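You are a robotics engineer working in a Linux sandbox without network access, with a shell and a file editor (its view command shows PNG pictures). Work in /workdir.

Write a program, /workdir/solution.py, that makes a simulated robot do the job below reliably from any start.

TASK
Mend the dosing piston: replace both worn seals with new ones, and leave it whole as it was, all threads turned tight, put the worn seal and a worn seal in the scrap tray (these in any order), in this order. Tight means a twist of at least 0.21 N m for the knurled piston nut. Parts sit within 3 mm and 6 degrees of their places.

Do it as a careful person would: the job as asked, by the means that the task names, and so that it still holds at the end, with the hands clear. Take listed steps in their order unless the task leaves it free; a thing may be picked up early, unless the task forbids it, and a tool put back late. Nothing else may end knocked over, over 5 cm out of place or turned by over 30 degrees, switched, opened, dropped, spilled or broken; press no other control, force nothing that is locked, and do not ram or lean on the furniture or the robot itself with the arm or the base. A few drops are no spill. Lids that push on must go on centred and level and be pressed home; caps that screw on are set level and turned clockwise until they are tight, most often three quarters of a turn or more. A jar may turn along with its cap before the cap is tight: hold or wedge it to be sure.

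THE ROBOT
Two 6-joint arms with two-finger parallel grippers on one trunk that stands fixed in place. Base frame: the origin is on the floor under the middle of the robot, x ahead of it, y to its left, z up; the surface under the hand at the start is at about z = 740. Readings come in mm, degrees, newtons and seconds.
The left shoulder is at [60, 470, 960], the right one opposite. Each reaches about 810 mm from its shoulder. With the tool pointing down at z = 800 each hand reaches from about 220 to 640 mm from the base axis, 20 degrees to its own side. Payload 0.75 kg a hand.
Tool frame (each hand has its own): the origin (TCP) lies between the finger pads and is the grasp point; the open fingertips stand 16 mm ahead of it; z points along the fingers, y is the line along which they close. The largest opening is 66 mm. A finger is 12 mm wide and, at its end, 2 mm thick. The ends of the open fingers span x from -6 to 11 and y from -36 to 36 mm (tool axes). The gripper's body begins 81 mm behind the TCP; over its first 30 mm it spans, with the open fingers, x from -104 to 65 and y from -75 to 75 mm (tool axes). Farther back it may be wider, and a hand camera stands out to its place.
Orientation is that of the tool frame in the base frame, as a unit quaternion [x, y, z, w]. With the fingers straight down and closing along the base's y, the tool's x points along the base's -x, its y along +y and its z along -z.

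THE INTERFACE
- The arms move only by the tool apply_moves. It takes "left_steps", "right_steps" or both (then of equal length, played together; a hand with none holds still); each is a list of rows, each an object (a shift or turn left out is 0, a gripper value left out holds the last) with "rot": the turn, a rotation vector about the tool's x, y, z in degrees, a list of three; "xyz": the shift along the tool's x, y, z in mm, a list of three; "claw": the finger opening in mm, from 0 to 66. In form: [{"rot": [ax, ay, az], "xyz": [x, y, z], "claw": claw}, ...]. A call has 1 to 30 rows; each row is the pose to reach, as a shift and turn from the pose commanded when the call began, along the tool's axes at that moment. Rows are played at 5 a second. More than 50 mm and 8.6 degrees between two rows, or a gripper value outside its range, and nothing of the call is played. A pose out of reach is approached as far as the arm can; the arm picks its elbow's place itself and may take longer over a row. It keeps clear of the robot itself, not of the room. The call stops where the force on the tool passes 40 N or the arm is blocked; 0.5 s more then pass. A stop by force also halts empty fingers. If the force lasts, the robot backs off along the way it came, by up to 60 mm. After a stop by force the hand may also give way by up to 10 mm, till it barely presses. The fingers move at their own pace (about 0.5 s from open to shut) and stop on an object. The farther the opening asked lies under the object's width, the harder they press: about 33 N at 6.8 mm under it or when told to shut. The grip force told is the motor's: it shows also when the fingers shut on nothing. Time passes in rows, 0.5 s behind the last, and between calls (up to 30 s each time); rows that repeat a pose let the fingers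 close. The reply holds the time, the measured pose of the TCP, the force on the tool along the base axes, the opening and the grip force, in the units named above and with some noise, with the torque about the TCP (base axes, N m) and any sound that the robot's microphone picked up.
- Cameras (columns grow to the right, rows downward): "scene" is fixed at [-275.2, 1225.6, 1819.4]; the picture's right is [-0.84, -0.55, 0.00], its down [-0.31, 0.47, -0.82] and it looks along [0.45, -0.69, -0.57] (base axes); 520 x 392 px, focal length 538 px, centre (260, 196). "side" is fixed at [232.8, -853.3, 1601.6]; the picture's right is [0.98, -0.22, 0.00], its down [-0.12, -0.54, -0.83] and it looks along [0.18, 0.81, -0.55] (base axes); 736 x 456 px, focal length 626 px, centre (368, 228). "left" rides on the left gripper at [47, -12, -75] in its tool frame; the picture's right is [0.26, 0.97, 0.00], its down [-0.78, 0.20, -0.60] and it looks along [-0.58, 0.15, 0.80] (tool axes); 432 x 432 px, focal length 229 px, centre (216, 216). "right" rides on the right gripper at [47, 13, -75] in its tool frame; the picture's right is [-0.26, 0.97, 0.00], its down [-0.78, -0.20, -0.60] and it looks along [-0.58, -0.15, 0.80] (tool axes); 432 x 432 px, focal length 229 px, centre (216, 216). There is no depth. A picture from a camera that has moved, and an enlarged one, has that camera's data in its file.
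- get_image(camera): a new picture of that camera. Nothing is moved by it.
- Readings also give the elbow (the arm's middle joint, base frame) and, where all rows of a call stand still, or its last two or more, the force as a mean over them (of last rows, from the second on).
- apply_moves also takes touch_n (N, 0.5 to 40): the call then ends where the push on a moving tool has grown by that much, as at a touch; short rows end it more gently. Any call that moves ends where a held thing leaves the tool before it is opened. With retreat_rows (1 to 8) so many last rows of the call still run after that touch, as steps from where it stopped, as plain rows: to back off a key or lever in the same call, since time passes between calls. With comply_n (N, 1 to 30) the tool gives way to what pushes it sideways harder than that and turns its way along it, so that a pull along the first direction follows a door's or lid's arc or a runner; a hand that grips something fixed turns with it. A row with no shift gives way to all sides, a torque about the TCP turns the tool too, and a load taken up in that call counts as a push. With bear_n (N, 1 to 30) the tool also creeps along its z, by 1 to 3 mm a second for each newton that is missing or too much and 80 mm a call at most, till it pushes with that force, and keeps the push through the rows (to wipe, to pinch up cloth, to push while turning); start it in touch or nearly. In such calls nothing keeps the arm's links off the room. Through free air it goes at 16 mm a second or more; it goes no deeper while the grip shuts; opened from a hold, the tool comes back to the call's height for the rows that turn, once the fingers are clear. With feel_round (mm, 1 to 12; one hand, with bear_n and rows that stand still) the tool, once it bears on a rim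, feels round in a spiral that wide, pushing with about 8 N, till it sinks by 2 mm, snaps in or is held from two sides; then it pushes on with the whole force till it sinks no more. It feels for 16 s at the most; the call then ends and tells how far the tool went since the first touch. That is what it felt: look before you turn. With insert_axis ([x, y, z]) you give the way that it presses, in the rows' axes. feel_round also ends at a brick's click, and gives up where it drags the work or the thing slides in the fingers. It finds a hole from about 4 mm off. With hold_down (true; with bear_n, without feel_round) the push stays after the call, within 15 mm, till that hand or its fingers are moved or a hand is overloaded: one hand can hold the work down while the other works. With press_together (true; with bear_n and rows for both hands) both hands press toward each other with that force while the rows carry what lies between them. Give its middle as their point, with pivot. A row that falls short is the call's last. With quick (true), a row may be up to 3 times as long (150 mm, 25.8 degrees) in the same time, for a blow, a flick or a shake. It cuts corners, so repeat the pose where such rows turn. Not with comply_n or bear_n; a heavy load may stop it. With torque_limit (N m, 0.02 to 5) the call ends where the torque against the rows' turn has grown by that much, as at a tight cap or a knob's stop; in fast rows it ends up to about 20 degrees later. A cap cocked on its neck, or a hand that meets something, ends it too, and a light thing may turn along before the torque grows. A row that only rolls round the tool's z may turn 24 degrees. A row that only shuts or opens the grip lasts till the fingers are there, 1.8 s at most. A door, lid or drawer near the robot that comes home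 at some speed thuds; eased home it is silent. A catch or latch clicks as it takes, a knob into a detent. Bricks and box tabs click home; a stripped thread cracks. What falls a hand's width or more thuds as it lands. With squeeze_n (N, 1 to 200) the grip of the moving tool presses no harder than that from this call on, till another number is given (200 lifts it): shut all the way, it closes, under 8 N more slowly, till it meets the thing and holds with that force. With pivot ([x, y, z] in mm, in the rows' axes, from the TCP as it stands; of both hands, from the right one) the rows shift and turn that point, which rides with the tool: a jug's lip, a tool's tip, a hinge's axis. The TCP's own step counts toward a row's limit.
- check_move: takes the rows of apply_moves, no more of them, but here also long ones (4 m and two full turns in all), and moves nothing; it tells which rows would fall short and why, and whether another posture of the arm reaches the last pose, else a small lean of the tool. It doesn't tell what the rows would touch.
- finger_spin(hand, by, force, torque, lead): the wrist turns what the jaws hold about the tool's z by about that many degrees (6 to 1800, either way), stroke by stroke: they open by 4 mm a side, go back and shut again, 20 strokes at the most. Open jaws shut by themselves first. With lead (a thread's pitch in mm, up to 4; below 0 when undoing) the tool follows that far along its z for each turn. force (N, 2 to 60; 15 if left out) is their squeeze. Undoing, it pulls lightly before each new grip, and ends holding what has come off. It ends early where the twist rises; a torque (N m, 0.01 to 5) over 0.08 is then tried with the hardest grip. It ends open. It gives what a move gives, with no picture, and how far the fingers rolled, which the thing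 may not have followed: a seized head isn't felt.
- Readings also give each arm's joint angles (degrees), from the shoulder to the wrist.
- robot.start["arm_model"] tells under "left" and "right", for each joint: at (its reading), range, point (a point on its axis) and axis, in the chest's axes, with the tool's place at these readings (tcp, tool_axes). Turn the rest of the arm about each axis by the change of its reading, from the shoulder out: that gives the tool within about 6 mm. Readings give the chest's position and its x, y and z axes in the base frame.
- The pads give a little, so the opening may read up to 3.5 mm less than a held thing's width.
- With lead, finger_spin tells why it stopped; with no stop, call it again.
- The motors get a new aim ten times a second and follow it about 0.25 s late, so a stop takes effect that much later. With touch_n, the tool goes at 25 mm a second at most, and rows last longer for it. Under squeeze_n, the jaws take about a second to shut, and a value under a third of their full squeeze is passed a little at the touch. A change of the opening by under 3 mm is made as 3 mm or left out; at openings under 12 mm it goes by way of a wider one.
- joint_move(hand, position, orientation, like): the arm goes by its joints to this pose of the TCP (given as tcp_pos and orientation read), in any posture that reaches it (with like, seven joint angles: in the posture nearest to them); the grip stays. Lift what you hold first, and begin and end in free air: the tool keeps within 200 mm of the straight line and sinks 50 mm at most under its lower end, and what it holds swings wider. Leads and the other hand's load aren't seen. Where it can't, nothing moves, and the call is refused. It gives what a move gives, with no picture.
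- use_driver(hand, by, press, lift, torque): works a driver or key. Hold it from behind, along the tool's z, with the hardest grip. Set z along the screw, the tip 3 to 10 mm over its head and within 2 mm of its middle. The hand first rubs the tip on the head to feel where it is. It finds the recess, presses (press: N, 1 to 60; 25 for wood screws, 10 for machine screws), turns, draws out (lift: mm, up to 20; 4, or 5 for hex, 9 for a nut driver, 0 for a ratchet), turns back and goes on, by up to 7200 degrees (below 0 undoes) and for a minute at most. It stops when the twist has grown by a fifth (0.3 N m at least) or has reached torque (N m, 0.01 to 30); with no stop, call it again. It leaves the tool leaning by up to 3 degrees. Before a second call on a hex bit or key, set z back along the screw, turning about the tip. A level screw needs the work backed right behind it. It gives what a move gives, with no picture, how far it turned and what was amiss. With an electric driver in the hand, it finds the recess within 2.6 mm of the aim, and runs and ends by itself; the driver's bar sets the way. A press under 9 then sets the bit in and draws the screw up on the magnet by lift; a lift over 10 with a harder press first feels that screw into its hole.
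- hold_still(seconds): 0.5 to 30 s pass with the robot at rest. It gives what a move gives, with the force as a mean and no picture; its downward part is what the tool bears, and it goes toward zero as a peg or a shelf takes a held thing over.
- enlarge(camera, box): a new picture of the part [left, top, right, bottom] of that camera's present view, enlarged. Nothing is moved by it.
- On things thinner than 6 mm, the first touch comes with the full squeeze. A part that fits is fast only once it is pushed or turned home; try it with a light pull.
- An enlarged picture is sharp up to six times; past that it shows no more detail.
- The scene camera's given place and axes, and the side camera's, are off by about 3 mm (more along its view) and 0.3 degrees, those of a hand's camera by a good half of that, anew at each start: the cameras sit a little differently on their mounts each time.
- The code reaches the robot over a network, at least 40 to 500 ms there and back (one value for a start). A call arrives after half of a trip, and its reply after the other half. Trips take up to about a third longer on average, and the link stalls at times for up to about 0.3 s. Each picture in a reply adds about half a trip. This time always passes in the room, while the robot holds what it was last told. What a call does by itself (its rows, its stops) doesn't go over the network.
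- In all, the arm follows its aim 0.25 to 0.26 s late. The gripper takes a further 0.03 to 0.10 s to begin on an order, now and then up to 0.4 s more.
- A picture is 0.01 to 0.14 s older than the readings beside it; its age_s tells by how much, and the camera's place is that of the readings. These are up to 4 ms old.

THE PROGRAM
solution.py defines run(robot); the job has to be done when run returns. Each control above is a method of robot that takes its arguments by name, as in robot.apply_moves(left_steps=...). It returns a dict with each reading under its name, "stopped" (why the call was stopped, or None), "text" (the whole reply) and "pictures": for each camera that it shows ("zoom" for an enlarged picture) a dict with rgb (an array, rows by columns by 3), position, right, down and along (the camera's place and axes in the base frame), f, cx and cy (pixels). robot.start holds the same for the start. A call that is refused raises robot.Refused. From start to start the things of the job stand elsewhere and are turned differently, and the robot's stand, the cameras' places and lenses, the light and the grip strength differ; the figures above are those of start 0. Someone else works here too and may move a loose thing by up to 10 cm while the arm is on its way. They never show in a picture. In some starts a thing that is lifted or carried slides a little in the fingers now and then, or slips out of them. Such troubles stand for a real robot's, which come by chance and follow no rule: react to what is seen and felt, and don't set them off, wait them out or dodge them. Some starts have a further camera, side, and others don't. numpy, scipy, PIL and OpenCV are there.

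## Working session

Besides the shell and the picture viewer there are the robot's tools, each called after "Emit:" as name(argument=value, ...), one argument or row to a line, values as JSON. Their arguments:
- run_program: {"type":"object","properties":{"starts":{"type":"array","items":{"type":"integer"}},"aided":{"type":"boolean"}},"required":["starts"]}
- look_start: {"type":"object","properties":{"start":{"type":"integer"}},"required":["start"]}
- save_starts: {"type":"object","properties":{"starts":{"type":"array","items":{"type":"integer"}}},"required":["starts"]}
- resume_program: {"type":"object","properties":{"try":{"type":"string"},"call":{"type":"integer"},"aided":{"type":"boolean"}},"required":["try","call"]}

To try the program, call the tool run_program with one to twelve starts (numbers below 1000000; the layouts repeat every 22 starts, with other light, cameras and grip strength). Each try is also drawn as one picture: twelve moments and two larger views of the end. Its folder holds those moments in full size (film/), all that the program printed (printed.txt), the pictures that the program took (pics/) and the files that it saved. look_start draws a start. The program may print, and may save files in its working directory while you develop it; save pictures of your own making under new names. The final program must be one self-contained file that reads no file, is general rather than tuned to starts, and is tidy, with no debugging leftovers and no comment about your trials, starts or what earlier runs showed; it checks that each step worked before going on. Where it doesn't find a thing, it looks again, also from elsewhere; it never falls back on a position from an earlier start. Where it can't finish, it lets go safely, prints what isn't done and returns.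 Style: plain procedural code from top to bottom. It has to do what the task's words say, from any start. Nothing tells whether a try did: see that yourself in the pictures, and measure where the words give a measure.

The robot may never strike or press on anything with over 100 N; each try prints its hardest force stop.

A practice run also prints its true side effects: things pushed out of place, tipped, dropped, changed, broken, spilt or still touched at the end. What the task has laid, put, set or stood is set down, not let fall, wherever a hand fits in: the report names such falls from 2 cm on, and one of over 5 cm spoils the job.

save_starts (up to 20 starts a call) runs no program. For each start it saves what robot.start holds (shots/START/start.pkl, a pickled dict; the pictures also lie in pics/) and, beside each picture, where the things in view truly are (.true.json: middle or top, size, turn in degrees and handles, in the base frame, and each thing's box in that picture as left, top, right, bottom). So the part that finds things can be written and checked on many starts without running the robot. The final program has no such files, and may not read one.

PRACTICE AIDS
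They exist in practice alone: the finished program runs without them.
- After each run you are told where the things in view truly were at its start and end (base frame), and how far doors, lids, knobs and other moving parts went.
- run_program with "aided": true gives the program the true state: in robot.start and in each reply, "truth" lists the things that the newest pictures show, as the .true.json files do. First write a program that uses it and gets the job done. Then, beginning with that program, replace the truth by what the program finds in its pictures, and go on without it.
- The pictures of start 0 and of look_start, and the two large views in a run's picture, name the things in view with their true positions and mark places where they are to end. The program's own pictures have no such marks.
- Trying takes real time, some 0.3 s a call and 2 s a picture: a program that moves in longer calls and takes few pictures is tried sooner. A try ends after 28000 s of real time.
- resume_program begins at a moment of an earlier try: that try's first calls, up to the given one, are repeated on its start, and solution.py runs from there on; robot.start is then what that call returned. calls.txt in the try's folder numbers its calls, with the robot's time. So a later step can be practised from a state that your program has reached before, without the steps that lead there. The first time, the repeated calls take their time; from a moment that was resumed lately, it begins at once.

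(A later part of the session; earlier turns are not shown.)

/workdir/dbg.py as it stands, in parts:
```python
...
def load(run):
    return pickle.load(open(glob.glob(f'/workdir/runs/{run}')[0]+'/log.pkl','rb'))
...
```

```bash
cd /workdir && cat src/b_fit.py src/c_look.py
```

```text
# ---------------------------------------------------------------- fitting outlines to pictures

def project(picture, points):
    d = np.asarray(points, float) - picture['position']
    depth = np.maximum(d @ picture['along'], 1.)
    return np.stack([picture['cx'] - .5 + picture['f'] * (d @ picture['right']) / depth,
                     picture['cy'] - .5 + picture['f'] * (d @ picture['down']) / depth], -1)


def inside(picture, pixels, border=3):
    return (pixels > border).all(-1) & (pixels < np.array(picture['rgb'].shape[1::-1]) - border - 1).all(-1)


def sample(image, pixels):
    pixels = pixels.astype(np.float32)
    return cv2.remap(image, pixels[..., 0], pixels[..., 1], cv2.INTER_LINEAR, borderMode=cv2.BORDER_REPLICATE)


def log_image(picture, blur=.8):
    return cv2.GaussianBlur(np.log(picture['rgb'].astype(np.float32) + 25), (0, 0), blur)


def colour_dot(a, b):
    """Product of two colour differences, in which hue counts for more than brightness."""
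    grey = a.mean(-1) * b.mean(-1)
    return grey + 3 * ((a * b).sum(-1) - 3 * grey)


def edge_field(image, blur):
    """For each pixel, the doubled direction of the edge there, with a length near 1 on clear edges."""
    gx, gy = cv2.Sobel(image, -1, 1, 0) * blur / 8, cv2.Sobel(image, -1, 0, 1) * blur / 8
    xx, xy, yy = colour_dot(gx, gx), colour_dot(gx, gy), colour_dot(gy, gy)
    return np.dstack([xx - yy, 2 * xy]) / (xx + yy + .03 ** 2)[..., None]


def circle(radius, z):
    """Edge points, each with its direction."""
    a = np.linspace(0, 2 * np.pi, int(max(36, 3.5 * radius)), endpoint=False)
    return np.c_[radius * np.cos(a), radius * np.sin(a), np.full(len(a), z), -np.sin(a), np.cos(a), 0 * a]


def line(start, end, step=2.5):
    way = np.subtract(end, start)
    count = int(length(way) / step) + 1
    return np.c_[start + np.outer(np.arange(count) + .5, way) / count, np.tile(way / length(way), (count, 1))]


def hidden(points, eye, shape):
    """Which points the shape's own rings and boxes hide from the eye."""
    sight = eye - points
    sight = np.where(np.abs(sight) < 1e-9, 1e-9, sight)
    covered = np.zeros(len(points), bool)
    for outer, inner, low, high in shape.get('rings', ()):
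        first, last = np.sort(np.clip((np.array([[low], [high]]) - points[:, 2]) / sight[:, 2], 0, 1), 0)
        nearest = np.clip(-(points[:, :2] * sight[:, :2]).sum(1) / (sight[:, :2] ** 2).sum(1), first, last)
        radii = length(points[:, :2] + np.array([first, last, nearest])[..., None] * sight[:, :2])
        covered |= (last > first + 1e-4) & (radii[2] < outer - .05) & (radii[:2].max(0) > inner + .05)
    for low, high in shape.get('boxes', ()):
        a, b = (np.add(low, .05) - points) / sight, (np.subtract(high, .05) - points) / sight
        covered |= np.maximum(np.minimum(a, b).max(1), 0) < np.minimum(np.maximum(a, b).min(1), 1)
    return covered


def in_sight(picture, points):
    """Which points lie within the picture and are not behind the hand or what it holds."""
    pixels = project(picture, points)
    seen = inside(picture, pixels)
    if 'mask' in picture:
        column, row = pixels[seen].round().astype(int).T
        seen[seen] = picture['mask'][row, column] == 0
    return seen


def visible_edges(picture, shape, place, R):
    """The edge points that the picture can show, with their pixels and the normals of the edges there."""
    edges = shape['edges']
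    edges = edges[~hidden(edges[:, :3], (picture['position'] - place) @ R, shape) & in_sight(picture, edges[:, :3] @ R.T + place)]
    pixels = project(picture, edges[:, :3] @ R.T + place)
    along = project(picture, (edges[:, :3] + .1 * edges[:, 3:]) @ R.T + place) - pixels
    return edges[:, :3], pixels, np.c_[along[:, 1], -along[:, 0]] / (length(along)[:, None] + 1e-9)


def nearest_edges(image, pixels, normals, reach):
    """Looks across each edge point for the picture's own edge. Gives its offset and how clear it is."""
    steps = np.arange(-reach - 1, reach + 1.01, .5)
    across = pixels[:, None] + steps[:, None] * normals[:, None]
    profile = sum(sample(image, across + k * normals[:, None, ::-1] * [-1, 1]) for k in range(-2, 3)) / 5
    change = profile[:, 2:] - profile[:, :-2]
    slope, steps = np.sqrt(np.maximum(colour_dot(change, change), 0)), steps[1:-1]
    peaks = np.zeros_like(slope)
    peaks[:, 1:-1] = slope[:, 1:-1] * (slope[:, 1:-1] >= slope[:, 2:]) * (slope[:, 1:-1] > slope[:, :-2])
    best = np.argmax(peaks / (peaks + .12) * np.exp(-.5 * (steps / (.6 * reach)) ** 2), 1).clip(1, len(steps) - 2)
    rows = np.arange(len(best))
    before, top, after = (slope[rows, best + k] for k in (-1, 0, 1))
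    offset = steps[best] + .25 * np.clip((before - after) / np.minimum(before - 2 * top + after, -1e-6), -1, 1)
    return offset, peaks[rows, best] ** 2 / (peaks[rows, best] ** 2 + .035 ** 2)


def rough_poses(picture, shape, place, R, spread):
    """Tries many poses round a guess, ever more finely, and gives the few whose outline fits best."""
    points, _, normals = visible_edges(picture, shape, place, R)
    if len(points) < 12:
        return []
    every = len(points) // 150 + 1
    points, (nx, ny) = points[::every], normals[::every].T
    scale = picture['f'] / ((place - picture['position']) @ picture['along'])
    dice, changes = np.random.default_rng(0), np.zeros((1, 6))
    for share, blur, keep in ((1, max(.8, max(spread[:3]) / 12), 60), (.3, .6, 30), (.12, .35, 15), (.05, .2, 4)):
        blur = max(1., blur * scale)
        changes = np.vstack([changes, dice.choice(changes, 3000) + dice.uniform(-share, share, (3000, 6)) * spread])
        tried = points @ (turn(changes[:, 3:]) @ R).transpose(0, 2, 1) + place + changes[:, None, :3]
        field = sample(edge_field(log_image(picture, blur), blur), project(picture, tried))
        changes = changes[np.argsort(-(field[..., 0] * (nx ** 2 - ny ** 2) + field[..., 1] * 2 * nx * ny).mean(1))[:keep]]
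    return [(place + change[:3], turn(change[3:]) @ R) for change in changes]


def fit(picture, shape, guess, guess_R, spread):
    """The pose of a shape in a picture, and the share of its edges found there.

    spread tells how far the pose may be from the guess: three shifts and three turns."""
    spread, image, best = np.array(spread, float), log_image(picture), (guess, guess_R, 0.)
    stiffness = 1 / (spread / 2 + 1e-3) ** 2
    for place, R in rough_poses(picture, shape, guess, guess_R, spread):
        for reach in (4, 3, 2.5, 2.5):
            points, pixels, normals = visible_edges(picture, shape, place, R)
            if len(points) < 12:
                break
            offset, clear = nearest_edges(image, pixels, normals, reach)
            found = pixels + offset[:, None] * normals
            for _ in range(4):
                arms = points @ R.T
                pixels = project(picture, arms + place)
                miss = ((found - pixels) * normals).sum(1)
                rates = np.stack([((project(picture, arms + place + .01 * unit) - pixels) * normals).sum(1) * 100 for unit in np.eye(3)], 1)
                rates = np.c_[rates, np.radians(np.cross(arms, rates))]
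                weighted = rates.T * clear / (1 + (miss / (.22 * reach)) ** 2) / 4
                change = np.linalg.solve(weighted @ rates + np.diag(stiffness),
                                         weighted @ miss + np.r_[guess - place, turn_vector(guess_R @ R.T)] * stiffness)
                place, R = place + change[:3], turn(change[3:]) @ R
        else:
            best = max(best, (place, R, float(np.mean(clear * np.exp(-.5 * miss ** 2)))), key=lambda result: result[2])
    note_fit(picture, shape, guess, guess_R, spread, best)  #D
    return best


# ---------------------------------------------------------------- the shapes, and measuring them

# Outer radius, bore radius and height.
PARTS = {'new seal': (25, 12.3, 11), 'worn seal': (25, 12.5, 11), 'guide ring': (24.5, 12.4, 16),
         'follower plate': (23, 5.4, 11), 'nut': (15, 5.3, 16)}
WORN_STACK = ['worn seal', 'guide ring', 'worn seal', 'follower plate', 'nut']
NEW_STACK = ['new seal', 'guide ring', 'new seal', 'follower plate', 'nut']
FLANGE = 75.                        # the height of the piston's flange over the table; the others count from the flange
SEATS = (0, 11, 27, 38, 49, 65)
SLEEVE, STUD = 37.2, 61.4
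TRAY_HALF, TRAY_RIM, TRAY_FLOOR = np.array([70., 50.]), 28., 4.
PITCH, STROKE = 1.5, 150            # the nut's thread, and how far the wrist rolls to either side
TIGHT, TIGHT_ENOUGH = .3, .25       # N m: the twist that is aimed at, and the least if the fingers slip before it
ROUNDS = 12                         # how often the job is taken up again after a trouble
GOOD = .42                          # the share of an outline that has to be found


def turned_shape(circles, rings):
    return {'circles': circles, 'rings': rings, 'edges': np.vstack([circle(*c) for c in circles])}


def part_shape(kind, z=0.):
    outer, bore, height = PARTS[kind]
    rim = 1. if 'seal' in kind else .6
    circles = [(radius, z + h) for radius in (outer, bore) for h in (rim, height - rim)]
    rings = [(outer, bore, z + rim, z + height - rim)]
    if 'seal' not in kind:
        circles += [(outer - rim, z + height), (bore + rim, z + height)]
        rings += [(outer - rim, bore + rim, z, z + height)]
    return turned_shape(circles, rings)


def stack():
    return NEW_STACK if S['stripped'] else WORN_STACK


def piston_shape(count, nut_gap=0.):
    """The piston with this many parts on it."""
    circles = [(23, 0), (23, -8), (12, 33.3), (10.5, SLEEVE), (4.9, 59.8), (4.15, STUD)]
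    rings = [(23, 0, -8, 0)] + [(radius, 0, 0, z) for radius, z in circles[2:]]
    for kind, seat in zip(NEW_STACK[:count], SEATS):
        part = part_shape(kind, seat + nut_gap * (kind == 'nut'))
        circles, rings = circles + part['circles'], rings + part['rings']
    return turned_shape(circles, rings)


def tray_shape():
    (x, y), z = TRAY_HALF, TRAY_RIM - 1.5
    return {'edges': np.vstack([line(*ends) for side in (-1, 1) for ends in (([10 - x, side * y, z], [x - 10, side * y, z]),
                                                                            ([side * x, 10 - y, z], [side * x, y - 10, z]))])}


def finger_corners(width, side):
    """The corners of one finger in the tool's frame, from its tip backward."""
    return np.array([[x, side * (width / 2 + y), z]
                     for z, xs, ys in ((14.7, (-1.2, 8.9), (-.1, .4)), (-16.3, (-12, 14.6), (2.8, 15.6)), (-55, (-29, 29), (4, 26)))
                     for x in xs for y in ys])


def fingertip_shape(hand):
    edges = []
    for side in (-1, 1):
        corners = finger_corners(opening(hand), side)
        pairs = [(0, 2), (0, 4), (3, 7)] + [(2, 6)] * ((side == 1) == (hand == 'left'))
        edges += [line(corners[a], corners[b]) for a, b in pairs]
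    return {'edges': np.vstack(edges)}


def placed(picture, p, R):
    """The picture with its camera shifted and turned."""
    return dict(picture, position=p + R @ picture['position'], **{axis: R @ picture[axis] for axis in ('right', 'down', 'along')})


def masked(picture, points):
    """The picture with the convex outline of these points marked as hidden."""
    mask = picture.get('mask', np.zeros(picture['rgb'].shape[:2], np.uint8)).copy()
    hull = cv2.convexHull(project(picture, points).clip(-9999, 9999).round().astype(np.int32))
    cv2.fillConvexPoly(mask, hull, 1)
    cv2.polylines(mask, [hull], True, 1, 5)
    return dict(picture, mask=mask)


def snapshot(hand, point=None, half=45.):
    """A picture of the hand's camera, enlarged round a point if one is given. Its camera is in the tool's frame."""
    camera = S['camera'][hand]
    if point is None:
        picture = call('get_image', camera=hand)['pictures'][hand]
    else:
        view, size = placed(camera, *pose(hand)), camera['rgb'].shape[0]
        radius = np.clip(half * view['f'] / max((point - view['position']) @ view['along'], 1), size / 12, size / 2)
        centre = np.clip(project(view, point), radius, size - radius)
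        picture = call('enlarge', camera=hand, box=np.r_[centre - radius, centre + radius].round().astype(int).tolist())['pictures']['zoom']
    picture['n'] = len(LOG)  #D
    return dict(picture, **{key: camera[key] for key in ('position', 'right', 'down', 'along')})


def look(hand, point=None, half=45.):
    """The same in the room's frame, with the fingers masked."""
    picture = snapshot(hand, point, half)
    for side in (-1, 1):
        corners = finger_corners(opening(hand), side)
        picture = masked(masked(picture, corners[:8]), corners[4:])
    return placed(picture, *pose(hand))


def align_camera(hand):
    """Corrects the camera's place on the hand by where it sees the fingertips."""
    found = []
    for width in (34, 50, WIDEST):
        relax(hand, width, 3)
        p, R = pose(hand)
        shift, _, quality = fit(snapshot(hand, p + R @ [0, 0, 3], 50), fingertip_shape(hand), np.zeros(3), np.eye(3), [5, 5, 5, .4, .4, .4])
        note('  fingers', opening(hand), shift, quality)  #D
        found += [shift] * (quality > .6)
    if found:
        S['camera'][hand]['position'] -= np.median(found, 0)
    S['aligned'].add(hand)


def measure(hand, picture, shape, guess, spread):
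    """The place of a thing that stands level, or None. The tilt that it seems to have is the hand's, and is noted."""
    place, R, quality = fit(picture, shape, guess, np.eye(3), [spread] * 2 + [min(spread, 10)] + [S['doubt'][hand]] * 2 + [0])
    note('  measure', place - guess, turn_vector(R)[:2], quality)  #D
    if quality < GOOD or tilt_angle(R) > S['doubt'][hand] + 2:
        return None
    p, back = pose(hand)[0], tilt_to(R[:, 2]).T
    axes = arm_axes(hand, p)
    S['tilt'][hand], S['doubt'][hand] = axes.T @ back @ axes @ S['tilt'][hand], 4.
    return p + back @ (place - p)


def measure_held(hand, picture):
    """Finds how the part lies in the fingers. Gives the picture with the part masked."""
    held, (p, R) = S['held'], pose(hand)
    shape, (middle, axis) = part_shape(held['kind']), held['grip']
    for spread in ([4, 4, 4, 8, 8, 0], [10, 10, 10, 25, 25, 0]):
        place, tilt, quality = fit(picture, shape, p + R @ middle, tilt_to(R @ axis), spread)
        note('  held', (place - p) @ R, (place - p) @ R - middle, np.degrees(tilt[:, 2] @ R)[:2], quality)  #D
        if quality > GOOD:
            held['grip'] = ((place - p) @ R, tilt[:, 2] @ R)
            return masked(picture, shape['edges'][:, :3] @ tilt.T + place)
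    raise Trouble('the %s is not seen in the fingers' % held['kind'])


def without_held(hand, picture):
    """The picture with the held part masked, and a margin round it."""
    if not S['held']:
        return picture
    (p, R), (middle, axis), (outer, _, height) = pose(hand), S['held']['grip'], PARTS[S['held']['kind']]
    outline = np.vstack([circle(outer + 2, z)[:, :3] for z in (-2, height + 2)])
    return masked(picture, outline @ tilt_to(R @ axis).T + p + R @ middle)


def see_part(hand, part, spread):
    place = measure(hand, look(hand, part['place'] + UP * 8, 35 + spread), part_shape(part['kind']), part['place'], spread)
    if place is None:
        raise Trouble('the %s is not where it was' % part['kind'])
    part['place'] = place


def stack_in(hand, picture):
    """How many parts the picture shows on the piston, and how far the nut stands above its seat."""
    states = [(count, 0.) for count in range(6)] + [(5, gap) for gap in (2., 4., 6., 8., 10.)]
    spread = [5, 5, 4] + [S['doubt'][hand]] * 2 + [0]
    qualities = [fit(picture, piston_shape(*state), S['piston'], np.eye(3), spread)[2] for state in states]
    note('  stack', np.array(qualities))  #D
    return states[np.argmax(qualities)] if max(qualities) > GOOD else (S['count'], S['gap'])
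```

```bash
cd /workdir && cat src/d_spot.py src/e_plan.py
```

```text
# ---------------------------------------------------------------- spotting things in wide pictures

CELL, MAP_HALF = 2., 330.       # the map of the table round the piston


def grid_points(centre, half, step, z):
    """Points over a square of the table. Rows run along x, columns along y."""
    line_of = np.arange(-half, half + .1, step)
    return np.stack(np.meshgrid(centre[0] + line_of, centre[1] + line_of, [z], indexing='ij'), -1)[:, :, 0]


def peaks(points, score, count, apart):
    """The best few points that lie apart from each other, each with its score."""
    found, score = [], score.copy()
    while len(found) < count and score.max(initial=0) > 0:
        found.append((score.max(), points[score.argmax()]))
        score[length(points - found[-1][1]) < apart] = 0
    return found


def piston_candidates(picture):
    """Places where the picture shows the piston's colours in their order: block, seal, ring, seal, plate and nut."""
    teal, brown, white, steel, brass = (60, 85, 85), (115, 75, 50), (200, 198, 190), (165, 165, 165), (175, 145, 70)
    bands = [(25, -68, 0, teal), (25, -56, 0, teal), (25, -44, 0, teal), (25, 5.5, 0, brown), (24.5, 19, 0, white), (25, 32.5, 0, brown),
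             (19, 49, 1, steel), (15, 57, 0, brass), (10, 65, 1, brass)]
    a = np.radians(np.arange(0, 360, 36))
    rays = np.c_[np.cos(a), np.sin(a), 0 * a]
    spots = np.vstack([radius * rays + z * UP for radius, z, _, _ in bands])
    normals = np.vstack([rays * (1 - flat) + UP * flat for _, _, flat, _ in bands])
    colours = np.log(np.repeat([band[3] for band in bands], len(a), 0) + 25.)
    places = grid_points([450, 0], 480, 4, TABLE + FLANGE).reshape(-1, 3)
    places = places[(places[:, 0] > 220) & (places[:, 0] < 720) & in_sight(picture, places)]
    if not len(places):
        return []
    sight = picture['position'] - places
    weights = np.maximum(sight / length(sight)[:, None] @ normals.T - .15, 0)
    weights /= weights.sum(1, keepdims=True)
    seen = sample(log_image(picture), project(picture, places[:, None] + spots))
    seen, model = (c - (c * weights[..., None]).sum(1, keepdims=True) for c in (seen, colours[None]))
    both, seen, model = ((colour_dot(c, d) * weights).sum(1) for c, d in ((seen, model), (seen, seen), (model, model)))
    return peaks(places, 2 * both / (seen + model), 3, 60)


def has_colour(rgb, kind):
    red, green, blue = np.moveaxis(rgb.astype(float) + 8, -1, 0)
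    if kind == 'new seal':
        return blue > 1.3 * red
    if kind == 'worn seal':
        return (red > 1.25 * green) & (red < 2 * green)
    if kind == 'tray':
        return red > 1.45 * green + .5 * np.abs(green - blue)
    if kind == 'nut':
        return ((green > 1.25 * blue) | (green > 200)) & (red < 1.5 * green)
    return (blue > .78 * red) & (blue < 1.3 * red)


def face_share(picture, kind, places):
    """How much of a part's top face has its colour, for a part at each of these places."""
    outer, bore, height = PARTS[kind]
    face = circle((outer + bore) / 2, height)[::3, :3]
    return has_colour(sample(picture['rgb'], project(picture, places[:, None] + face)), kind).mean(1)


def ring_scores(picture, kind, places):
    """How well a part that lies flat at each of these places would fit the picture."""
    outer, bore, height = PARTS[kind]
    outline, field = np.vstack([circle(outer, height - 1)[::2], circle(bore, height - 1)[::2]]), edge_field(log_image(picture, 1.2), 1.2)
    score, seen = np.zeros(len(places)), np.flatnonzero(in_sight(picture, places + UP * height))
    for first in range(0, len(seen), 20000):
        some = seen[first:first + 20000]
        some = some[face_share(picture, kind, places[some]) > .6]
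        if len(some):
            pixels = project(picture, places[some, None] + outline[:, :3])
            along = project(picture, places[some, None] + outline[:, :3] + outline[:, 3:]) - pixels
            (tx, ty), edges = np.moveaxis(along / length(along)[..., None], -1, 0), sample(field, pixels)
            score[some] = (edges[..., 0] * (ty ** 2 - tx ** 2) - edges[..., 1] * 2 * tx * ty).mean(1)
    return score


def map_cells(height=0.):
    return grid_points(S['piston'], MAP_HALF, CELL, S['piston'][2] - FLANGE + height)


def top_views(pictures, cells):
    """The colour of each cell in each picture, and whether the picture shows it."""
    colours = [sample(cv2.GaussianBlur(picture['rgb'], (0, 0), .7), project(picture, cells)) for picture in pictures]
    seen = [in_sight(picture, cells) & (length(cells - picture['position']) < 1.6 * (picture['position'][2] - TABLE)) for picture in pictures]
    return np.array(colours), np.array(seen)


def table_cells(pictures):
    """The cells that show bare table, by the commonest colour round the piston, and those that show white paper."""
    cells = map_cells()
    colours, seen = top_views(pictures, cells)
    near, logs = seen & (length(cells[..., :2] - S['piston'][:2]) < 150), np.log(colours + 25.)
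    if not near.any():
        raise Trouble('the table is not seen')
    light, hue = logs.mean(-1), logs - logs.mean(-1, keepdims=True)
    light, hue = light - np.median(light[near]), hue - np.median(hue[near], 0)
    bare = (seen & (length(hue) < .11) & (light > -.6)).any(0).astype(np.uint8)
    bare = cv2.morphologyEx(cv2.medianBlur(bare, 3), cv2.MORPH_OPEN, np.ones((5, 5), np.uint8))
    _, patches, sizes, _ = cv2.connectedComponentsWithStats(bare)
    bare = (bare > 0) & (sizes[patches, cv2.CC_STAT_AREA] > 800)
    return bare, ~bare & (seen & (hue[..., 0] - hue[..., 1] > -.17) & (hue[..., 2] > .08) & (light > -.3)).any(0)


def leaflet_in(bare, paper):
    """The foot of the leaflet behind the piston: its middle, its axes and half its width."""
    border = map_cells()[paper & (cv2.dilate(bare.astype(np.uint8), np.ones((5, 5), np.uint8)) > 0)] - S['piston']
    best = (0, S['piston'] + [MAP_HALF, 0, 0], np.eye(3), MAP_HALF)
    for angle in range(-65, 66):
        axes = turn([0, 0, angle])
        back, sideways = (border @ axes[:, :2]).T
        for depth in range(70, 260, 3):
            along = sideways[np.abs(back - depth) < 3.5]
            if len(along) > max(best[0], 60):
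                low, high = min(along.min(), -150), max(along.max(), 120)
                best = (len(along), S['piston'] + axes @ [depth - 2, (low + high) / 2, 0], axes, (high - low) / 2 + 15)
    note('  leaflet', best[0], best[1] - S['piston'], turn_vector(best[2])[2], best[3])  #D
    return best[1:]


def tray_in(pictures):
    """The middle and the axes of the red tray, or None."""
    cells = map_cells(TRAY_RIM - 3)
    colours, seen = top_views(pictures, cells)
    votes = (np.where(has_colour(colours, 'tray'), 1, -.7) * seen).sum(0) / np.maximum(seen.sum(0), 1)
    patch, best = grid_points([0, 0], 90, CELL, 0), (.4, None)
    for angle in range(0, 180, 2):
        axes = turn([0, 0, angle])
        shape = (np.abs(patch @ axes[:, :2]) < TRAY_HALF).all(-1)
        cover = cv2.filter2D(votes.astype(np.float32), -1, (shape / shape.sum()).astype(np.float32), borderType=cv2.BORDER_CONSTANT)
        if cover.max() > best[0]:
            best = (cover.max(), (cells[cover > cover.max() - .003].mean(0) - UP * (TRAY_RIM - 3), axes))
    note('  tray', best[0], best[1] and best[1][0], best[1] and turn_vector(best[1][1])[2])  #D
    return best[1]


def in_tray(places):
    centre, axes = S['tray']
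    return (np.abs((places - centre) @ axes[:, :2]) < TRAY_HALF - 18).all(-1)


def parts_in(pictures, bare, kinds):
    """These parts, as far as the pictures show them on the table or in the tray."""
    places, off_table = map_cells().reshape(-1, 3), cv2.distanceTransform((~bare).astype(np.uint8), cv2.DIST_L2, 5).ravel() * CELL
    off_table[in_tray(places)], places[in_tray(places), 2] = 0, places[0, 2] + TRAY_FLOOR
    likely = (off_table < 55) & (length(places[:, :2] - S['piston'][:2]) > 38)
    places, off_table, parts, kinds = places[likely], off_table[likely], [], list(kinds)
    scores = {kind: np.max([ring_scores(picture, kind, places) for picture in pictures], 0) - .2 * (off_table > PARTS[kind][0] + 8)
              for kind in set(kinds)}
    while kinds and max(scores[kind].max() for kind in kinds) > .5:
        kind = max(kinds, key=lambda kind: scores[kind].max())
        parts.append({'kind': kind, 'place': places[scores[kind].argmax()], 'quality': scores[kind].max()})
        note('  spotted', *parts[-1].values())  #D
        kinds.remove(kind)
        for score in scores.values():
            score[length(places - parts[-1]['place']) < 22] = 0
    return parts


def free_spots(bare):
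    """Spots of the table, and how far each is from anything but the loose parts."""
    cells = map_cells()
    for part in S['loose']:
        if not in_tray(part['place']):
            bare = bare | (length(cells[..., :2] - part['place'][:2]) < PARTS[part['kind']][0] + 12)
    room = cv2.distanceTransform(np.pad(bare, 1).astype(np.uint8), cv2.DIST_L2, 5)[1:-1, 1:-1] * CELL
    return cells[::3, ::3].reshape(-1, 3), room[::3, ::3].ravel()


# ---------------------------------------------------------------- reach and room

CRUISE, LOOKOUT = 922., 1035.       # heights at which the hand clears the piston, and the leaflet too
HOVER = 55.
SLIGHT_LEANS, ALL_LEANS = range(-8, 15, 2), range(-28, 41, 2)


def box_points(xs, ys, zs):
    return np.stack(np.meshgrid(*[np.linspace(a, b, int((b - a) / 12) + 2) for a, b in (xs, ys, zs)]), -1).reshape(-1, 3)


def hand_points(width):
    """Points all over the gripper, in the tool's frame: rail, camera, bracket, motor and fingers."""
    points = [box_points((-29, 29), (-75, 75), (-102, -76)), box_points((20, 66), (-25, 25), (-98, -74)),
              box_points((-110, -35), (-25, 25), (-137, -96)), box_points((-36, 36), (-27, 27), (-200, -100))]
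    for side in (-1, 1):
        corners = finger_corners(width, side)
        points += [np.linspace(corners[k], corners[k + 4], 8) for k in range(8)] + [corners[8:] - [0, 0, 12]]
    return np.vstack(points)


def clearance(points, target):
    """The least distance from these points to the robot's platform and the things on the table, but for one at the target."""
    height = points[:, 2] - (S['piston'][2] - FLANGE)
    posts = [(S['piston'], radius, top) for radius, top in ((55, 8), (39, 37), (25, FLANGE + SEATS[min(S['count'], 4)]), (14, FLANGE + SEATS[-1]))]
    posts += [(part['place'], PARTS[part['kind']][0], 17) for part in S['loose'] if length((part['place'] - target)[:2]) > 15]
    gaps = [np.maximum(length(points[:, :2] - place[:2]) - radius, height - top) for place, radius, top in posts]
    centre, axes = S['tray']
    gaps.append(np.maximum(np.abs((np.abs((points - centre) @ axes[:, :2]) - TRAY_HALF + 1.5).max(1)) - 1.5, height - TRAY_RIM))
    foot, axes, half = S['leaflet']
    behind, sideways = ((points - foot) @ axes[:, :2]).T
    gaps.append(np.max([.3 * height - behind, np.abs(sideways) - half, height - 270], 0))
    gaps.append(np.maximum(points[:, 0] - 182, np.abs(height - 73) - 22))
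    return np.min(gaps)


def grip_for(kind, lean=0.):
    """Where a part's base and its axis lie in the tool's frame when it is taken with this lean."""
    sine, cosine = np.sin(np.radians(lean)), np.cos(np.radians(lean))
    axis = np.array([-sine, 0, -cosine])
    pad = np.array([1 if kind == 'nut' else 3.5, 0, 11.5])
    return pad - axis * (2.5 + .32 * PARTS[kind][2] + 3 * abs(sine)), axis


def lean_of(grip):
    return np.degrees(np.arccos(min(1, -grip[1][2])))


def holding_pose(hand, place, grip, yaw):
    """The pose in which a part that is held with this grip stands level at this place."""
    R = upright(hand, place, yaw)
    R = tilt_to(R @ grip[1]).T @ R
    return place - R @ grip[0], R


def wide_for(kind, place=None):
    """The opening of the fingers round a part."""
    return min(56 if place is not None and in_tray(place) else WIDEST, 2 * PARTS[kind][0] + 20)


def best_way(hand, kind, place, grips):
    """The easiest way to take or leave a part at this place, with its cost, which is endless if there is no room or reach."""
    ways = [(3 * lean_of(grip) + .15 * abs(yaw), grip, yaw) for grip in grips for yaw in range(-150, 151, 10)]
    body, best = hand_points(wide_for(kind, place)), {'cost': np.inf}
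    for cost, grip, yaw in sorted(ways, key=lambda way: way[0]):
        if cost >= best['cost']:
            break
        p, R = holding_pose(hand, place, grip, yaw)
        if length(p - HAND * R[:, 2] - SHOULDER[hand]) > 640 or any(posture(hand, p + up * UP, R, 4) is None for up in (-5, 30)):
            continue
        room = clearance(body @ R.T + p, place)
        for up in (HOVER, 2 * HOVER) if room > 3 else ():
            above, turned = within_reach(hand, p + up * UP, R)
            room = min(room, clearance(body @ turned.T + above, place))
        cost += 10 * max(0, 20 - room)
        if room > 3 and cost < best['cost']:
            best = {'cost': cost, 'hand': hand, 'place': place, 'grip': grip, 'yaw': yaw, 'room': room}
    return best


def cheapest(ways):
    return min([{'cost': np.inf}] + list(ways), key=lambda way: way['cost'])


def piston_grips(kind):
    """The grips with which the working hand can put this part on the piston."""
    hand, top = S['worker'], S['piston'] + UP * (STUD + 5)
    if kind == 'nut':
        return {hand: [grip_for(kind)]}
    grips = [grip_for(kind, lean) for lean in SLIGHT_LEANS]
    return {hand: [grip for grip in grips if posture(hand, *holding_pose(hand, top, grip, 0), 1) is not None] or grips[-1:]}


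def tray_spots():
    """The free ends of the tray, and its middle."""
    centre, axes = S['tray']
    spots = []
    for along in (-28, 28, 0):
        spot = centre + axes @ [along, 0, TRAY_FLOOR]
        nearest = min([np.inf] + [length((part['place'] - spot)[:2]) for part in S['loose'] if in_tray(part['place'])])
        if not 10 < nearest < 50:
            spots.append((spot + UP * 11 * (nearest <= 10), 300 * (along == 0 or nearest <= 10)))
    return spots


def tray_way(hand, grips):
    ways = [(best_way(hand, 'worn seal', spot, grips), extra) for spot, extra in tray_spots()]
    return cheapest(dict(way, cost=way['cost'] + extra) for way, extra in ways)


def tray_grips():
    """The grips with which each hand can lay a worn seal in the tray about as well as can be."""
    grips = [grip_for('worn seal', lean) for lean in ALL_LEANS[::2]]
    costs = {hand: [tray_way(hand, [grip])['cost'] for grip in grips] for hand in SHOULDER}
    limit = min(min(row) for row in costs.values()) + 70
    return {hand: [grip for grip, cost in zip(grips, costs[hand]) if cost < limit] for hand in SHOULDER}


def next_grips(kind):
    return tray_grips() if kind == 'worn seal' else piston_grips(kind)


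def taking_way(kind, place, grips):
    """The easiest way to take a part with one of the grips that are listed for each hand."""
    ways = [best_way(hand, kind, place, grips[hand]) for hand in grips]
    return cheapest(dict(way, cost=way['cost'] + 60 * (way.get('hand') != S['active'])) for way in ways)


def parking_way(hand, kind, grip, grips):
    """The way to a free spot of the table where this grip can leave a part, and one of those grips can take it again."""
    spots, room = S['spots']
    for part in S['loose']:
        room = np.minimum(room, length(spots[:, :2] - part['place'][:2]) - PARTS[part['kind']][0])
    for place in S['shunned']:
        room = np.minimum(room, length(spots[:, :2] - place[:2]))
    away = length(spots[:, :2] - S['piston'][:2])
    reach = np.max([length(spots[:, :2] - SHOULDER[arm][:2]) for arm in (hand, min(grips, key=lambda arm: -len(grips[arm])))], 0)
    costs = 6 * np.maximum(0, 55 - room) + 2 * np.maximum(0, 125 - away) + np.maximum(0, reach - 560) + .15 * away
    best, count, S['count'] = {'cost': np.inf}, S['count'], len(NEW_STACK)
    for score, spot in peaks(spots, np.where((room > 36) & (away > 85), 1000 - costs, 0), 40, 18):
        if 1000 - score + 3 * lean_of(grip) < best['cost']:
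            way = best_way(hand, kind, spot, [grip])
            if 1000 - score + way['cost'] < best['cost']:
                again = min(1000, cheapest(best_way(arm, kind, spot, grips[arm]) for arm in grips)['cost'])
                best = cheapest([best, dict(way, cost=1000 - score + way['cost'] + again)])
    S['count'] = count
    return best
```

```bash
cd /workdir && cat src/f_move.py src/z_debug.py build.sh; ls; ls runs
```

```text
# ---------------------------------------------------------------- getting about and taking stock

def rise(hand, height=CRUISE):
    """Goes straight up."""
    p, R = pose(hand)
    for z in (min(p[2] + 30, height), height):
        if pose(hand)[0][2] < z - 10:
            glide(hand, *within_reach(hand, np.r_[p[:2], z], R), last=12)
    if S['adrift'][hand]:
        jump(hand, joints(hand))


def travel(hand, p, R, claw=None):
    """Goes to a pose by way of the cruising height."""
    rise(hand)
    for goal, last in [(np.r_[p[:2], CRUISE], 12)] * int(p[2] < CRUISE - 30) + [(p, 3)]:
        if not glide(hand, *within_reach(hand, goal, R), claw, last):
            raise Trouble('the arm was stopped on its way')


def withdraw(hand):
    """Takes an arm out of the way."""
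    rest = SHOULDER[hand] + [200, 0, 140]
    rise(hand, LOOKOUT)
    travel(hand, rest, upright(hand, rest), WIDEST)


def lookout(hand, target, back=0., sideways=0.):
    """A place high over the target, or as near to that as the arm reaches with its fingers down."""
    out = min(length((target - SHOULDER[hand])[:2]), 510) - back
    return np.r_[(SHOULDER[hand] + arm_axes(hand, target) @ [out, sideways, 0])[:2], LOOKOUT]


def sight_piston(hand, guess):
    """Finds the piston from two lookouts, whose difference tells the error of the hand's heading. Gives its place or None."""
    stands, sights = [], []
    for back, spread in ((90, 34), (0, 16)):
        p = lookout(hand, guess, back)
        travel(hand, p, upright(hand, p), WIDEST)
        if hand not in S['aligned']:
            align_camera(hand)
        guess = measure(hand, look(hand, guess + UP * 20, 40 + spread), piston_shape(S['count']), guess, spread)
        if guess is None:
            return None
        stands.append(pose(hand)[0])
        sights.append(guess - stands[-1])
    heading = np.degrees(np.angle(complex(*(stands[1] - stands[0])[:2]) / complex(*(sights[0] - sights[1])[:2])))
    correction = turn([0, 0, np.clip(heading, -8, 8)])
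    S['tilt'][hand] = correction @ S['tilt'][hand]
    note('  heading', hand, heading, stands[1] + correction @ sights[1])  #D
    return stands[1] + correction @ sights[1]


def activate(hand):
    """Only one arm is over the table at a time."""
    for other in SHOULDER:
        if other != hand and S['active'] in (other, None):
            withdraw(other)
    S['active'] = hand


def take_turn(hand):
    """Lets this hand work. At its first turn it finds its bearings by the piston."""
    activate(hand)
    if hand not in S['aligned']:
        place = sight_piston(hand, S['piston'])
        if place is not None:
            S['shift'][hand] += S['piston'] - place
            note('  shift', hand, S['shift'][hand])  #D


def find_piston():
    """Picks out the piston in the fixed cameras' pictures, or failing that from elsewhere, and makes sure with a hand's camera."""
    fixed = [camera for camera in ('scene', 'side') if camera in S['robot'].start['pictures']]
    pictures = [S['robot'].start['pictures'][camera] for camera in fixed]
    for searcher, y in (('left', 250), ('right', -250), ('left', 0), (None, None)):
        candidates = [candidate for picture in pictures for candidate in piston_candidates(picture)]
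        for score, guess in peaks(np.array([c[1] for c in candidates]), np.array([c[0] for c in candidates]), 2, 30):
            hand = min(SHOULDER, key=lambda arm: length(guess - SHOULDER[arm]))
            note('candidate', score, guess, hand)  #D
            activate(hand)
            S['worker'], S['piston'] = hand, sight_piston(hand, guess)
            if S['piston'] is not None:
                return
        if searcher:
            activate(searcher)
            travel(searcher, np.array([330, y, 1080]), turn([0, 180, 0]), WIDEST)
            pictures = [look(searcher)] + [call('get_image', camera=camera)['pictures'][camera] for camera in fixed]
    raise Trouble('the piston is not found')


def see_piston(hand, recount=False):
    """Measures the piston's place from close above, and counts the parts on it if they are in doubt. Gives the picture."""
    for yaw in (0, 70, -70):
        top = S['piston'] + UP * STUD
        travel(hand, top + UP * 36, upright(hand, top, yaw), WIDEST)
        picture = look(hand, top - UP * 14, 45)
        if recount:
            S['count'], S['gap'] = stack_in(hand, picture)
        place = measure(hand, picture, piston_shape(S['count'], S['gap']), S['piston'], 6)
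        if place is not None:
            S['piston'] = place
            return picture
    raise Trouble('the piston is not seen as it should be')


def loose_kinds():
    """The parts that have to lie somewhere on the table."""
    kinds = WORN_STACK + ['new seal'] * 2
    for kind in stack()[:S['count']] + ([S['held']['kind']] if S['held'] else []):
        kinds.remove(kind)
    return kinds


def survey(hand):
    """Maps the table round the piston: the leaflet, the tray, the loose parts and the free spots."""
    kinds, pictures = loose_kinds(), []
    for back, sideways in ((0, 0), (70, 120), (70, -120)):
        p = lookout(hand, S['piston'], back, sideways)
        for yaw in (-120, 0, 120):
            travel(hand, p, upright(hand, p, yaw))
            pictures.append(without_held(hand, look(hand)))
        bare, paper = table_cells(pictures)
        S['leaflet'], S['tray'] = leaflet_in(bare, paper), tray_in(pictures) or S['tray']
        if S['tray']:
            S['loose'] = parts_in(pictures, bare, kinds)
            if sum(part['quality'] > .66 for part in S['loose']) == len(kinds):
                break
    if not S['tray']:
        raise Trouble('the scrap tray is not found')
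    S['spots'] = free_spots(bare)
    note_survey(pictures, bare, paper)  #D


def back_off(hand):
    """Frees the hand: lets go of what does not come along at a light pull, and goes up."""
    if pose(hand)[0][2] < CRUISE - 10 and not (S['held'] and creep(hand, 12) > 5):
        release(hand, WIDEST)
    rise(hand)


def take_stock():
    """Finds out how things stand, at the start and after any trouble. It ends with empty hands."""
    if S['piston'] is None:
        find_piston()
    back_off(S['active'])
    if S['held']:
        survey(S['active'])
        park(S['active'])
    take_turn(S['worker'])
    see_piston(S['worker'], recount=True)
    survey(S['worker'])
import pickle as _pickle, os as _os, time as _time
np.set_printoptions(precision=2, suppress=True, linewidth=220)
LOG, MOVES, FITS, SURVEYS, BASE, T0 = [], [], [], [], [0], _time.time()
OUT = open('log.txt', 'w')
class Early(Exception): pass
def stop_early():
    if _os.path.exists('/workdir/early'): raise Early()
def note(*a):
    print('%4d %6.1f' % (len(LOG) + BASE[0], S['reading']['clock']), *[round(float(x), 2) if isinstance(x, float) else x for x in a], file=OUT, flush=True)
def record(control, arguments, reply):
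    pics = {c: dict(p, rgb=cv2.imencode('.png', p['rgb'])[1]) for c, p in reply.get('pictures', {}).items()}
    LOG.append((control, arguments, {a: b for a, b in reply.items() if a != 'pictures'}, pics, {a: b for a, b in S['reading'].items() if a not in ('pictures', 'truth')}))
    if 'heard' in reply.get('text', ''):
        note('HEARD', [t for t in reply['text'].split('\n') if 'heard' in t])
def note_move(hand, p, q, heading, last):
    MOVES.append((len(LOG), hand, p, q, heading, last, tool(hand)[0], joints(hand), S['aim'][hand], opening(hand)))
def note_way(what, kind, w):
    note(what.upper(), kind, 'none' if w['cost'] == np.inf else '%s %s cost %d lean %d yaw %d room %d' % (w['hand'], w['place'].round(), w['cost'], -np.degrees(np.arcsin(w['grip'][1][0])), w['yaw'], w['room']))
def note_survey(pictures, bare, paper):
    SURVEYS.append(dict(n=len(LOG), pictures=[dict(p, rgb=None, mask=cv2.imencode('.png', p['mask'])[1]) for p in pictures], bare=bare, paper=paper,
                        S=_pickle.loads(_pickle.dumps({k: v for k, v in S.items() if k not in ('robot', 'reading', 'camera')})), kinds=loose_kinds()))
def dump():
    note('END real %.0f s, cpu %.0f s' % (_time.time() - T0, _time.process_time()))
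    _pickle.dump(dict(log=LOG, moves=MOVES, fits=FITS, surveys=SURVEYS), open('log.pkl', 'wb'))
def note_fit(picture, shape, guess, guess_R, spread, best):
    FITS.append(dict(n=picture.get('n'), cam={k: v for k, v in picture.items() if k not in ('rgb', 'mask')}, mask=cv2.imencode('.png', picture['mask'])[1] if 'mask' in picture else None, shape={k: (v.astype(np.float32) if k == 'edges' else v) for k, v in shape.items()}, guess=(guess, guess_R, spread), best=best))
def checkpoint(name):
    note('CHECKPOINT', name)
    _pickle.dump({k: ({a: b for a, b in v.items() if a != 'pictures'} if k == 'reading' else v) for k, v in S.items() if k != 'robot'}, open('cp_%d.pkl' % (len(LOG) + BASE[0]), 'wb'))
def resumed(robot):
    if robot.start['clock'] < 5: return False
    f = open('/workdir/resume.txt').read().split()
    S.update(_pickle.load(open('/workdir/runs/%s/cp_%s.pkl' % tuple(f[:2]), 'rb')), robot=robot); BASE[0] = int(f[1])
    return True
#!/bin/bash
# usage: build.sh files...   (debug build)
cd /workdir; cat "$@" > solution.py; python3 -c "import ast;ast.parse(open('solution.py').read())"
an1.py
an10.py
an11.py
an12.py
an13.py
an14.py
an15.py
an16.py
an17.py
an18.py
an19.py
an2.py
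an20.py
an21.py
an22.py
an23.py
an3.py
an4.py
an5.py
an6.py
an7.py
an8.py
an9.py
b1.sh
build.sh
calls.py
dbg.py
ed.py
exp
fits.py
grid.py
kin.py
lay.pkl
mont.py
pics
plot.py
runs
shots
solution.py
src
start0
sv.py
sv2.py
tools_list.py
tools_reach.py
tune.py
v
003_start4
004_start4
005_start4
006_start26
006_start4
007_start4
008_start0
008_start22
008_start44
009_start4
010_start4
011_start22
011_start4
012_start1
013_start12
013_start16
013_start5
013_start9
014_start10
014_start6
015_start10
015_start6
016_start6
017_start110
017_start117
018_start116
018_start117
019_start116
019_start126
020_start116
```

```bash
cd /workdir && cat an18.py; python3 - <<'E'
import pickle, numpy as np
L=pickle.load(open('lay.pkl','rb'))
print(type(L), list(L.items())[0] if isinstance(L,dict) else L[0])
E
cat runs/019_start126/log.txt | sed -n 1,400p | grep -v "measure\|spotted\|fingers\|stack" | tail -120
```

```text
from dbg import *
import time,sys
use(globals(),'a_base','b_fit','c_look','d_spot','e_plan')
LAY=pickle.load(open('lay.pkl','rb'))
for i in ([int(a) for a in sys.argv[1:]] or range(22)):
    L=LAY[i]; P=L['P']; depth=((L['leaflet'][0]-P)@L['leaflet'][1])[0]; lf=[1]
    S.update(piston=P,count=0,tilt={h:np.eye(3) for h in SHOULDER},loose=[{'kind':'new seal','place':np.r_[c[:2],740]} for c in L['seals']],tray=L['tray'] or (P+[0,150,0],np.eye(3)),leaflet=L['leaflet'])
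    S['worker']=S['active']=min(SHOULDER,key=lambda x:length(P-SHOULDER[x])); t0=time.time()
    f=lambda w:'none' if w['cost']==np.inf else '%s c%d l%d y%d r%d'%(w['hand'][0],w['cost'],-np.degrees(np.arcsin(w['grip'][1][0])),w['yaw'],w['room'])
    s='%2d d%d%s'%(i,depth,'' if len(lf) else '?')
    for part in S['loose']:
        s+=' ||'
        for S['count'] in (0,2):
            w=taking_way('new seal',part['place'],piston_grips('new seal'))
            if w['cost']>150: w=cheapest([w,taking_way('new seal',part['place'],{h:[grip_for('new seal',l) for l in ALL_LEANS] for h in SHOULDER})]); s+=' F'
            s+=' '+f(w)+';'
    t1=time.time(); S['count']=5; S['loose']=[]; G=tray_grips(); w=cheapest(tray_way(h,G[h]) for h in G)
    s+=' TRAY %d/%d '%(len(G['left']),len(G['right']))+f(w)
    if w['cost']<np.inf:
        S['loose']=[{'kind':'worn seal','place':w['place']}]; G=tray_grips(); s+=', '+f(cheapest(tray_way(h,G[h]) for h in G))
    print(s,'%.0f %.0f'%(t1-t0,time.time()-t1))
<class 'dict'> (0, {'P': array([542., 163., 815.]), 'leaflet': (array([729.04386775, 128.84507567, 815.        ]), array([[ 0.99862953, -0.05233596,  0.        ],
       [ 0.05233596,  0.99862953,  0.        ],
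       [ 0.        ,  0.        ,  1.        ]]), np.float64(275.4810543360763)), 'tray': (array([410., 182., 740.]), array([[ 0.87461971,  0.48480962,  0.        ],
       [-0.48480962,  0.87461971, -0.        ],
       [-0.        ,  0.        ,  1.        ]])), 'seals': array([[406.,   1., 745.],
       [639.,  78., 745.]])})
 510  744.1   leaflet 462 [119.66 -47.88   0.  ] -3.0 261.5
 510  744.1   tray 0.98268116 [444.41 152.55 743.86] 12.0
 510  744.1 CHECKPOINT tighten
 516  758.9   drag -0.06
 518  759.7   nut [ 0.01 -0.35  0.69] 0.71 [-0.97  1.87 14.54] [ 0.08 -0.3 ]
 524  765.8    settled 5 [ 0.52 -0.01 -3.66]
 525  767.2   shut nut 29.0 33.6
 526  768.2   turn -104 -105.5 -0.29 29.2
 530  771.1   nut [-0.11 -0.54  0.59] 0.69 [ 1.23 -0.53 16.34] [ 0.53 -1.23]
 532  773.2    settled 2 [ 0.04 -0.22  0.25]
 533  774.6   shut nut 28.3 32.8
 534  775.6   turn -104 -105.5 -0.38 29.2
 538  778.5   nut [-0.05 -0.55  0.7 ] 0.69 [ 0.93 -3.13 21.54] [ 0.71 -1.89]
 540  780.5    settled 2 [-0.23 -0.41  0.04]
 541  781.9   shut nut 28.3 33.4
 542  783.4   turn -104 -105.0 -0.28 28.9
 546  786.2   nut [-0.09 -0.52  0.86] 0.67 [ 0.43 -2.73 25.44] [ 0.78 -2.13]
 552  791.7    settled 5 [0.71 0.06 3.18]
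 553  793.1   shut nut 28.0 32.5
 554  794.7   turn -104 -104.6 0.08 23.5
 567  819.9   leaflet 423 [119.61 -48.87   0.  ] -3.0 262.5
 567  819.9   tray 0.9847853 [443.46 151.24 743.44] 12.0
 567  819.9 CHECKPOINT tighten
 573  834.7   drag -0.02
 575  835.8   nut [ 0.01 -0.15 -0.63] 0.67 [ 1.8   0.59 21.21] [ 0.75 -0.92]
 581  841.2    settled 5 [-0.11  1.1  -3.66]
 582  842.6   shut nut 28.0 33.1
 583  843.8   turn -104 -104.5 -0.07 28.4
 584  844.8   turn -58 -59.2 -0.39 27.7
 588  848.0   nut [-0.88 -2.25 -0.6 ] 0.69 [-7.5  -8.31 18.91] [ 0.08 -1.9 ]
 594  853.2    settled 5 [ 0.14 -0.87 -2.19]
 595  854.6   shut nut 29.4 32.6
 596  855.8   turn -104 -104.7 -0.18 26.6
 600  859.0   nut [-0.47 -0.24 -1.12] 0.69 [-3.8  -4.31 16.11] [ 2.28 -0.36]
 603  861.7    settled 3 [-0.63  0.39  0.43]
 604  863.1   shut nut 29.4 32.7
 605  864.2   turn -104 -104.9 -0.21 29.4
 609  867.2   nut [-0.62 -0.31 -0.32] 0.71 [ 1.8   2.89 18.81] [3.12 0.43]
 613  871.8    settled 3 [-0.08 -0.64  0.03]
 614  873.2   shut nut 28.9 33.0
 615  874.4   turn -104 -104.8 -0.2 28.4
 619  877.4   nut [-0.19 -0.38 -0.39] 0.72 [-3.2  -3.51 15.11] [ 0.66 -1.17]
 623  881.0    settled 4 [ 0.6  -0.27  0.99]
 624  882.4   shut nut 29.3 33.0
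 625  883.4   turn -104 -104.7 -0.1 27.8
 629  886.4   nut [-0.37 -0.1  -0.8 ] 0.72 [-4.4  -4.61 16.11] [ 1.71 -1.1 ]
 632  889.2    settled 3 [-0.53  0.26 -1.29]
 633  890.6   shut nut 29.4 32.9
 634  891.6   turn -104 -104.9 -0.18 28.8
 638  894.5   nut [-0.33 -0.27 -1.24] 0.69 [-2.4  -1.71 15.01] [2.49 0.24]
 639  896.5    settled 0 [ 0.13 -0.28 -0.96]
 640  897.9   shut nut 28.7 32.9
 641  899.3   turn -104 -104.7 -0.24 28.7
 645  902.6   nut [-0.58 -0.01 -1.32] 0.68 [-0.6   0.59 19.01] [ 0.81 -1.47]
 645  902.6    settled 0 [ 0.28 -0.53  1.22]
 646  904.4   shut nut 28.9 33.3
 647  905.4   turn -104 -104.9 -0.19 28.2
 651  908.5   nut [-0.34 -0.1  -0.34] 0.66 [-3.8  -2.71 18.51] [ 0.44 -1.93]
 657  913.9    settled 5 [0.24 1.15 3.05]
 658  915.3   shut nut 28.9 33.3
 659  916.3   turn -104 -105.2 -0.29 29.4
 663  919.3   nut [-0.18 -0.17 -0.92] 0.7 [ 1.6   4.59 18.91] [ 1.21 -1.04]
 664  920.5    settled 1 [-0.32 -0.18 -0.67]
 665  921.9   shut nut 28.9 32.9
 666  923.0   turn -104 -104.7 -0.14 28.9
 670  925.9   nut [-0.58  0.27 -0.25] 0.67 [-2.6  -2.41 18.81] [ 0.36 -2.64]
 672  928.7    settled 1 [0.48 0.19 1.26]
 673  930.1   shut nut 28.6 33.0
 674  931.4   turn -104 -104.9 -0.33 29.3
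 678  934.2   nut [-0.2  -0.33 -1.58] 0.73 [ 2.1   4.79 17.01] [ 0.38 -0.55]
 681  937.1    settled 3 [-0.6   0.48 -1.92]
 682  938.5   shut nut 28.8 33.4
 683  939.5   turn -104 -105.3 -0.3 29.5
 687  942.3   nut [-0.2  -0.18 -0.44] 0.71 [ 3.6   4.59 15.01] [-0.48 -1.96]
 692  946.7    settled 5 [ 0.4   0.64 -1.46]
 693  948.1   shut nut 29.2 33.0
 694  949.2   turn -104 -105.1 -0.34 29.3
 698  952.1   nut [ 0.03 -0.4   0.57] 0.71 [ 1.2   0.49 15.31] [-2.09 -4.08]
 699  954.1    settled 0 [ 0.57 -0.25  1.73]
 700  955.5   shut nut 28.4 32.7
 701  956.7   turn -104 -105.6 -0.64 22.7
 703  958.5 TROUBLE the nut does not get tight
 714  982.8   leaflet 436 [119.66 -47.88   0.  ] -3.0 261.5
 714  982.8   tray 0.9859183 [443.06 152.14 743.49] 12.0
 714  982.8 CHECKPOINT tighten
 720  997.1   drag -0.04
 722  998.1   nut [ 0.05 -0.44  0.28] 0.71 [-0.88  1.72 10.53] [ 0.15 -0.47]
 728 1004.0    settled 5 [-0.23  1.32 -2.96]
 729 1005.5   shut nut 28.9 32.8
 730 1006.5   turn -104 -105.1 -0.04 29.2
 743 1031.5   leaflet 451 [116.5  -50.87   0.  ] -3.0 262.45
 743 1031.5   tray 0.986242 [443.52 150.22 743.43] 12.0
 743 1031.5 CHECKPOINT tighten
 749 1045.8   drag -0.04
 751 1046.8   nut [ 0.31 -0.44  0.39] 0.7 [-0.08  2.8  15.83] [ 0.23 -0.3 ]
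 757 1052.2    settled 5 [-1.59 -1.1   3.24]
 758 1053.6   shut nut 28.6 33.0
 772 1082.5   leaflet 419 [119.61 -48.87   0.  ] -3.0 262.5
 772 1082.5   tray 0.9890745 [443.5  151.23 743.19] 12.0
 772 1082.5 CHECKPOINT tighten
 778 1096.8   drag -0.05
 780 1097.8   nut [-0.07 -0.58 -0.07] 0.71 [-1.01  1.87 11.58] [ 0.26 -0.17]
 786 1103.5    settled 5 [ 0.16  0.41 -3.55]
 787 1104.9   shut nut 28.8 32.8
 788 1105.9   turn -104 -105.6 -0.29 29.4
 792 1108.8   nut [ 0.16 -0.71 -0.2 ] 0.71 [ 3.79  1.77 21.58] [ 0.47 -0.84]
 798 1114.1    settled 5 [-1.78 -1.05 -3.12]
 799 1115.5   shut nut 28.8 32.6
 800 1116.6   turn -104 -105.1 -0.31 29.2
 804 1119.6   nut [-0.11 -0.12 -0.43] 0.66 [ 3.59  1.27 26.38] [ 0.33 -1.67]
 810 1125.4    settled 5 [-0.2  -1.65  5.01]
 811 1126.8   shut nut 28.9 33.7
 812 1127.9   turn -104 -105.2 -0.3 29.2
 816 1130.9   nut [ 0.67 -0.71  3.13] 0.66 [ 3.99  0.47 28.28] [-0.88 -2.4 ]
 820 1135.3    settled 3 [-0.22  0.37 -0.44]
 821 1136.7   shut nut 28.6 33.1
 834 1161.8   leaflet 461 [119.55 -49.87   0.  ] -3.0 263.5
 834 1161.8   tray 0.98494714 [444.15 150.52 743.51] 12.0
 834 1161.8 CHECKPOINT tighten
 840 1176.3   drag -0.06
```

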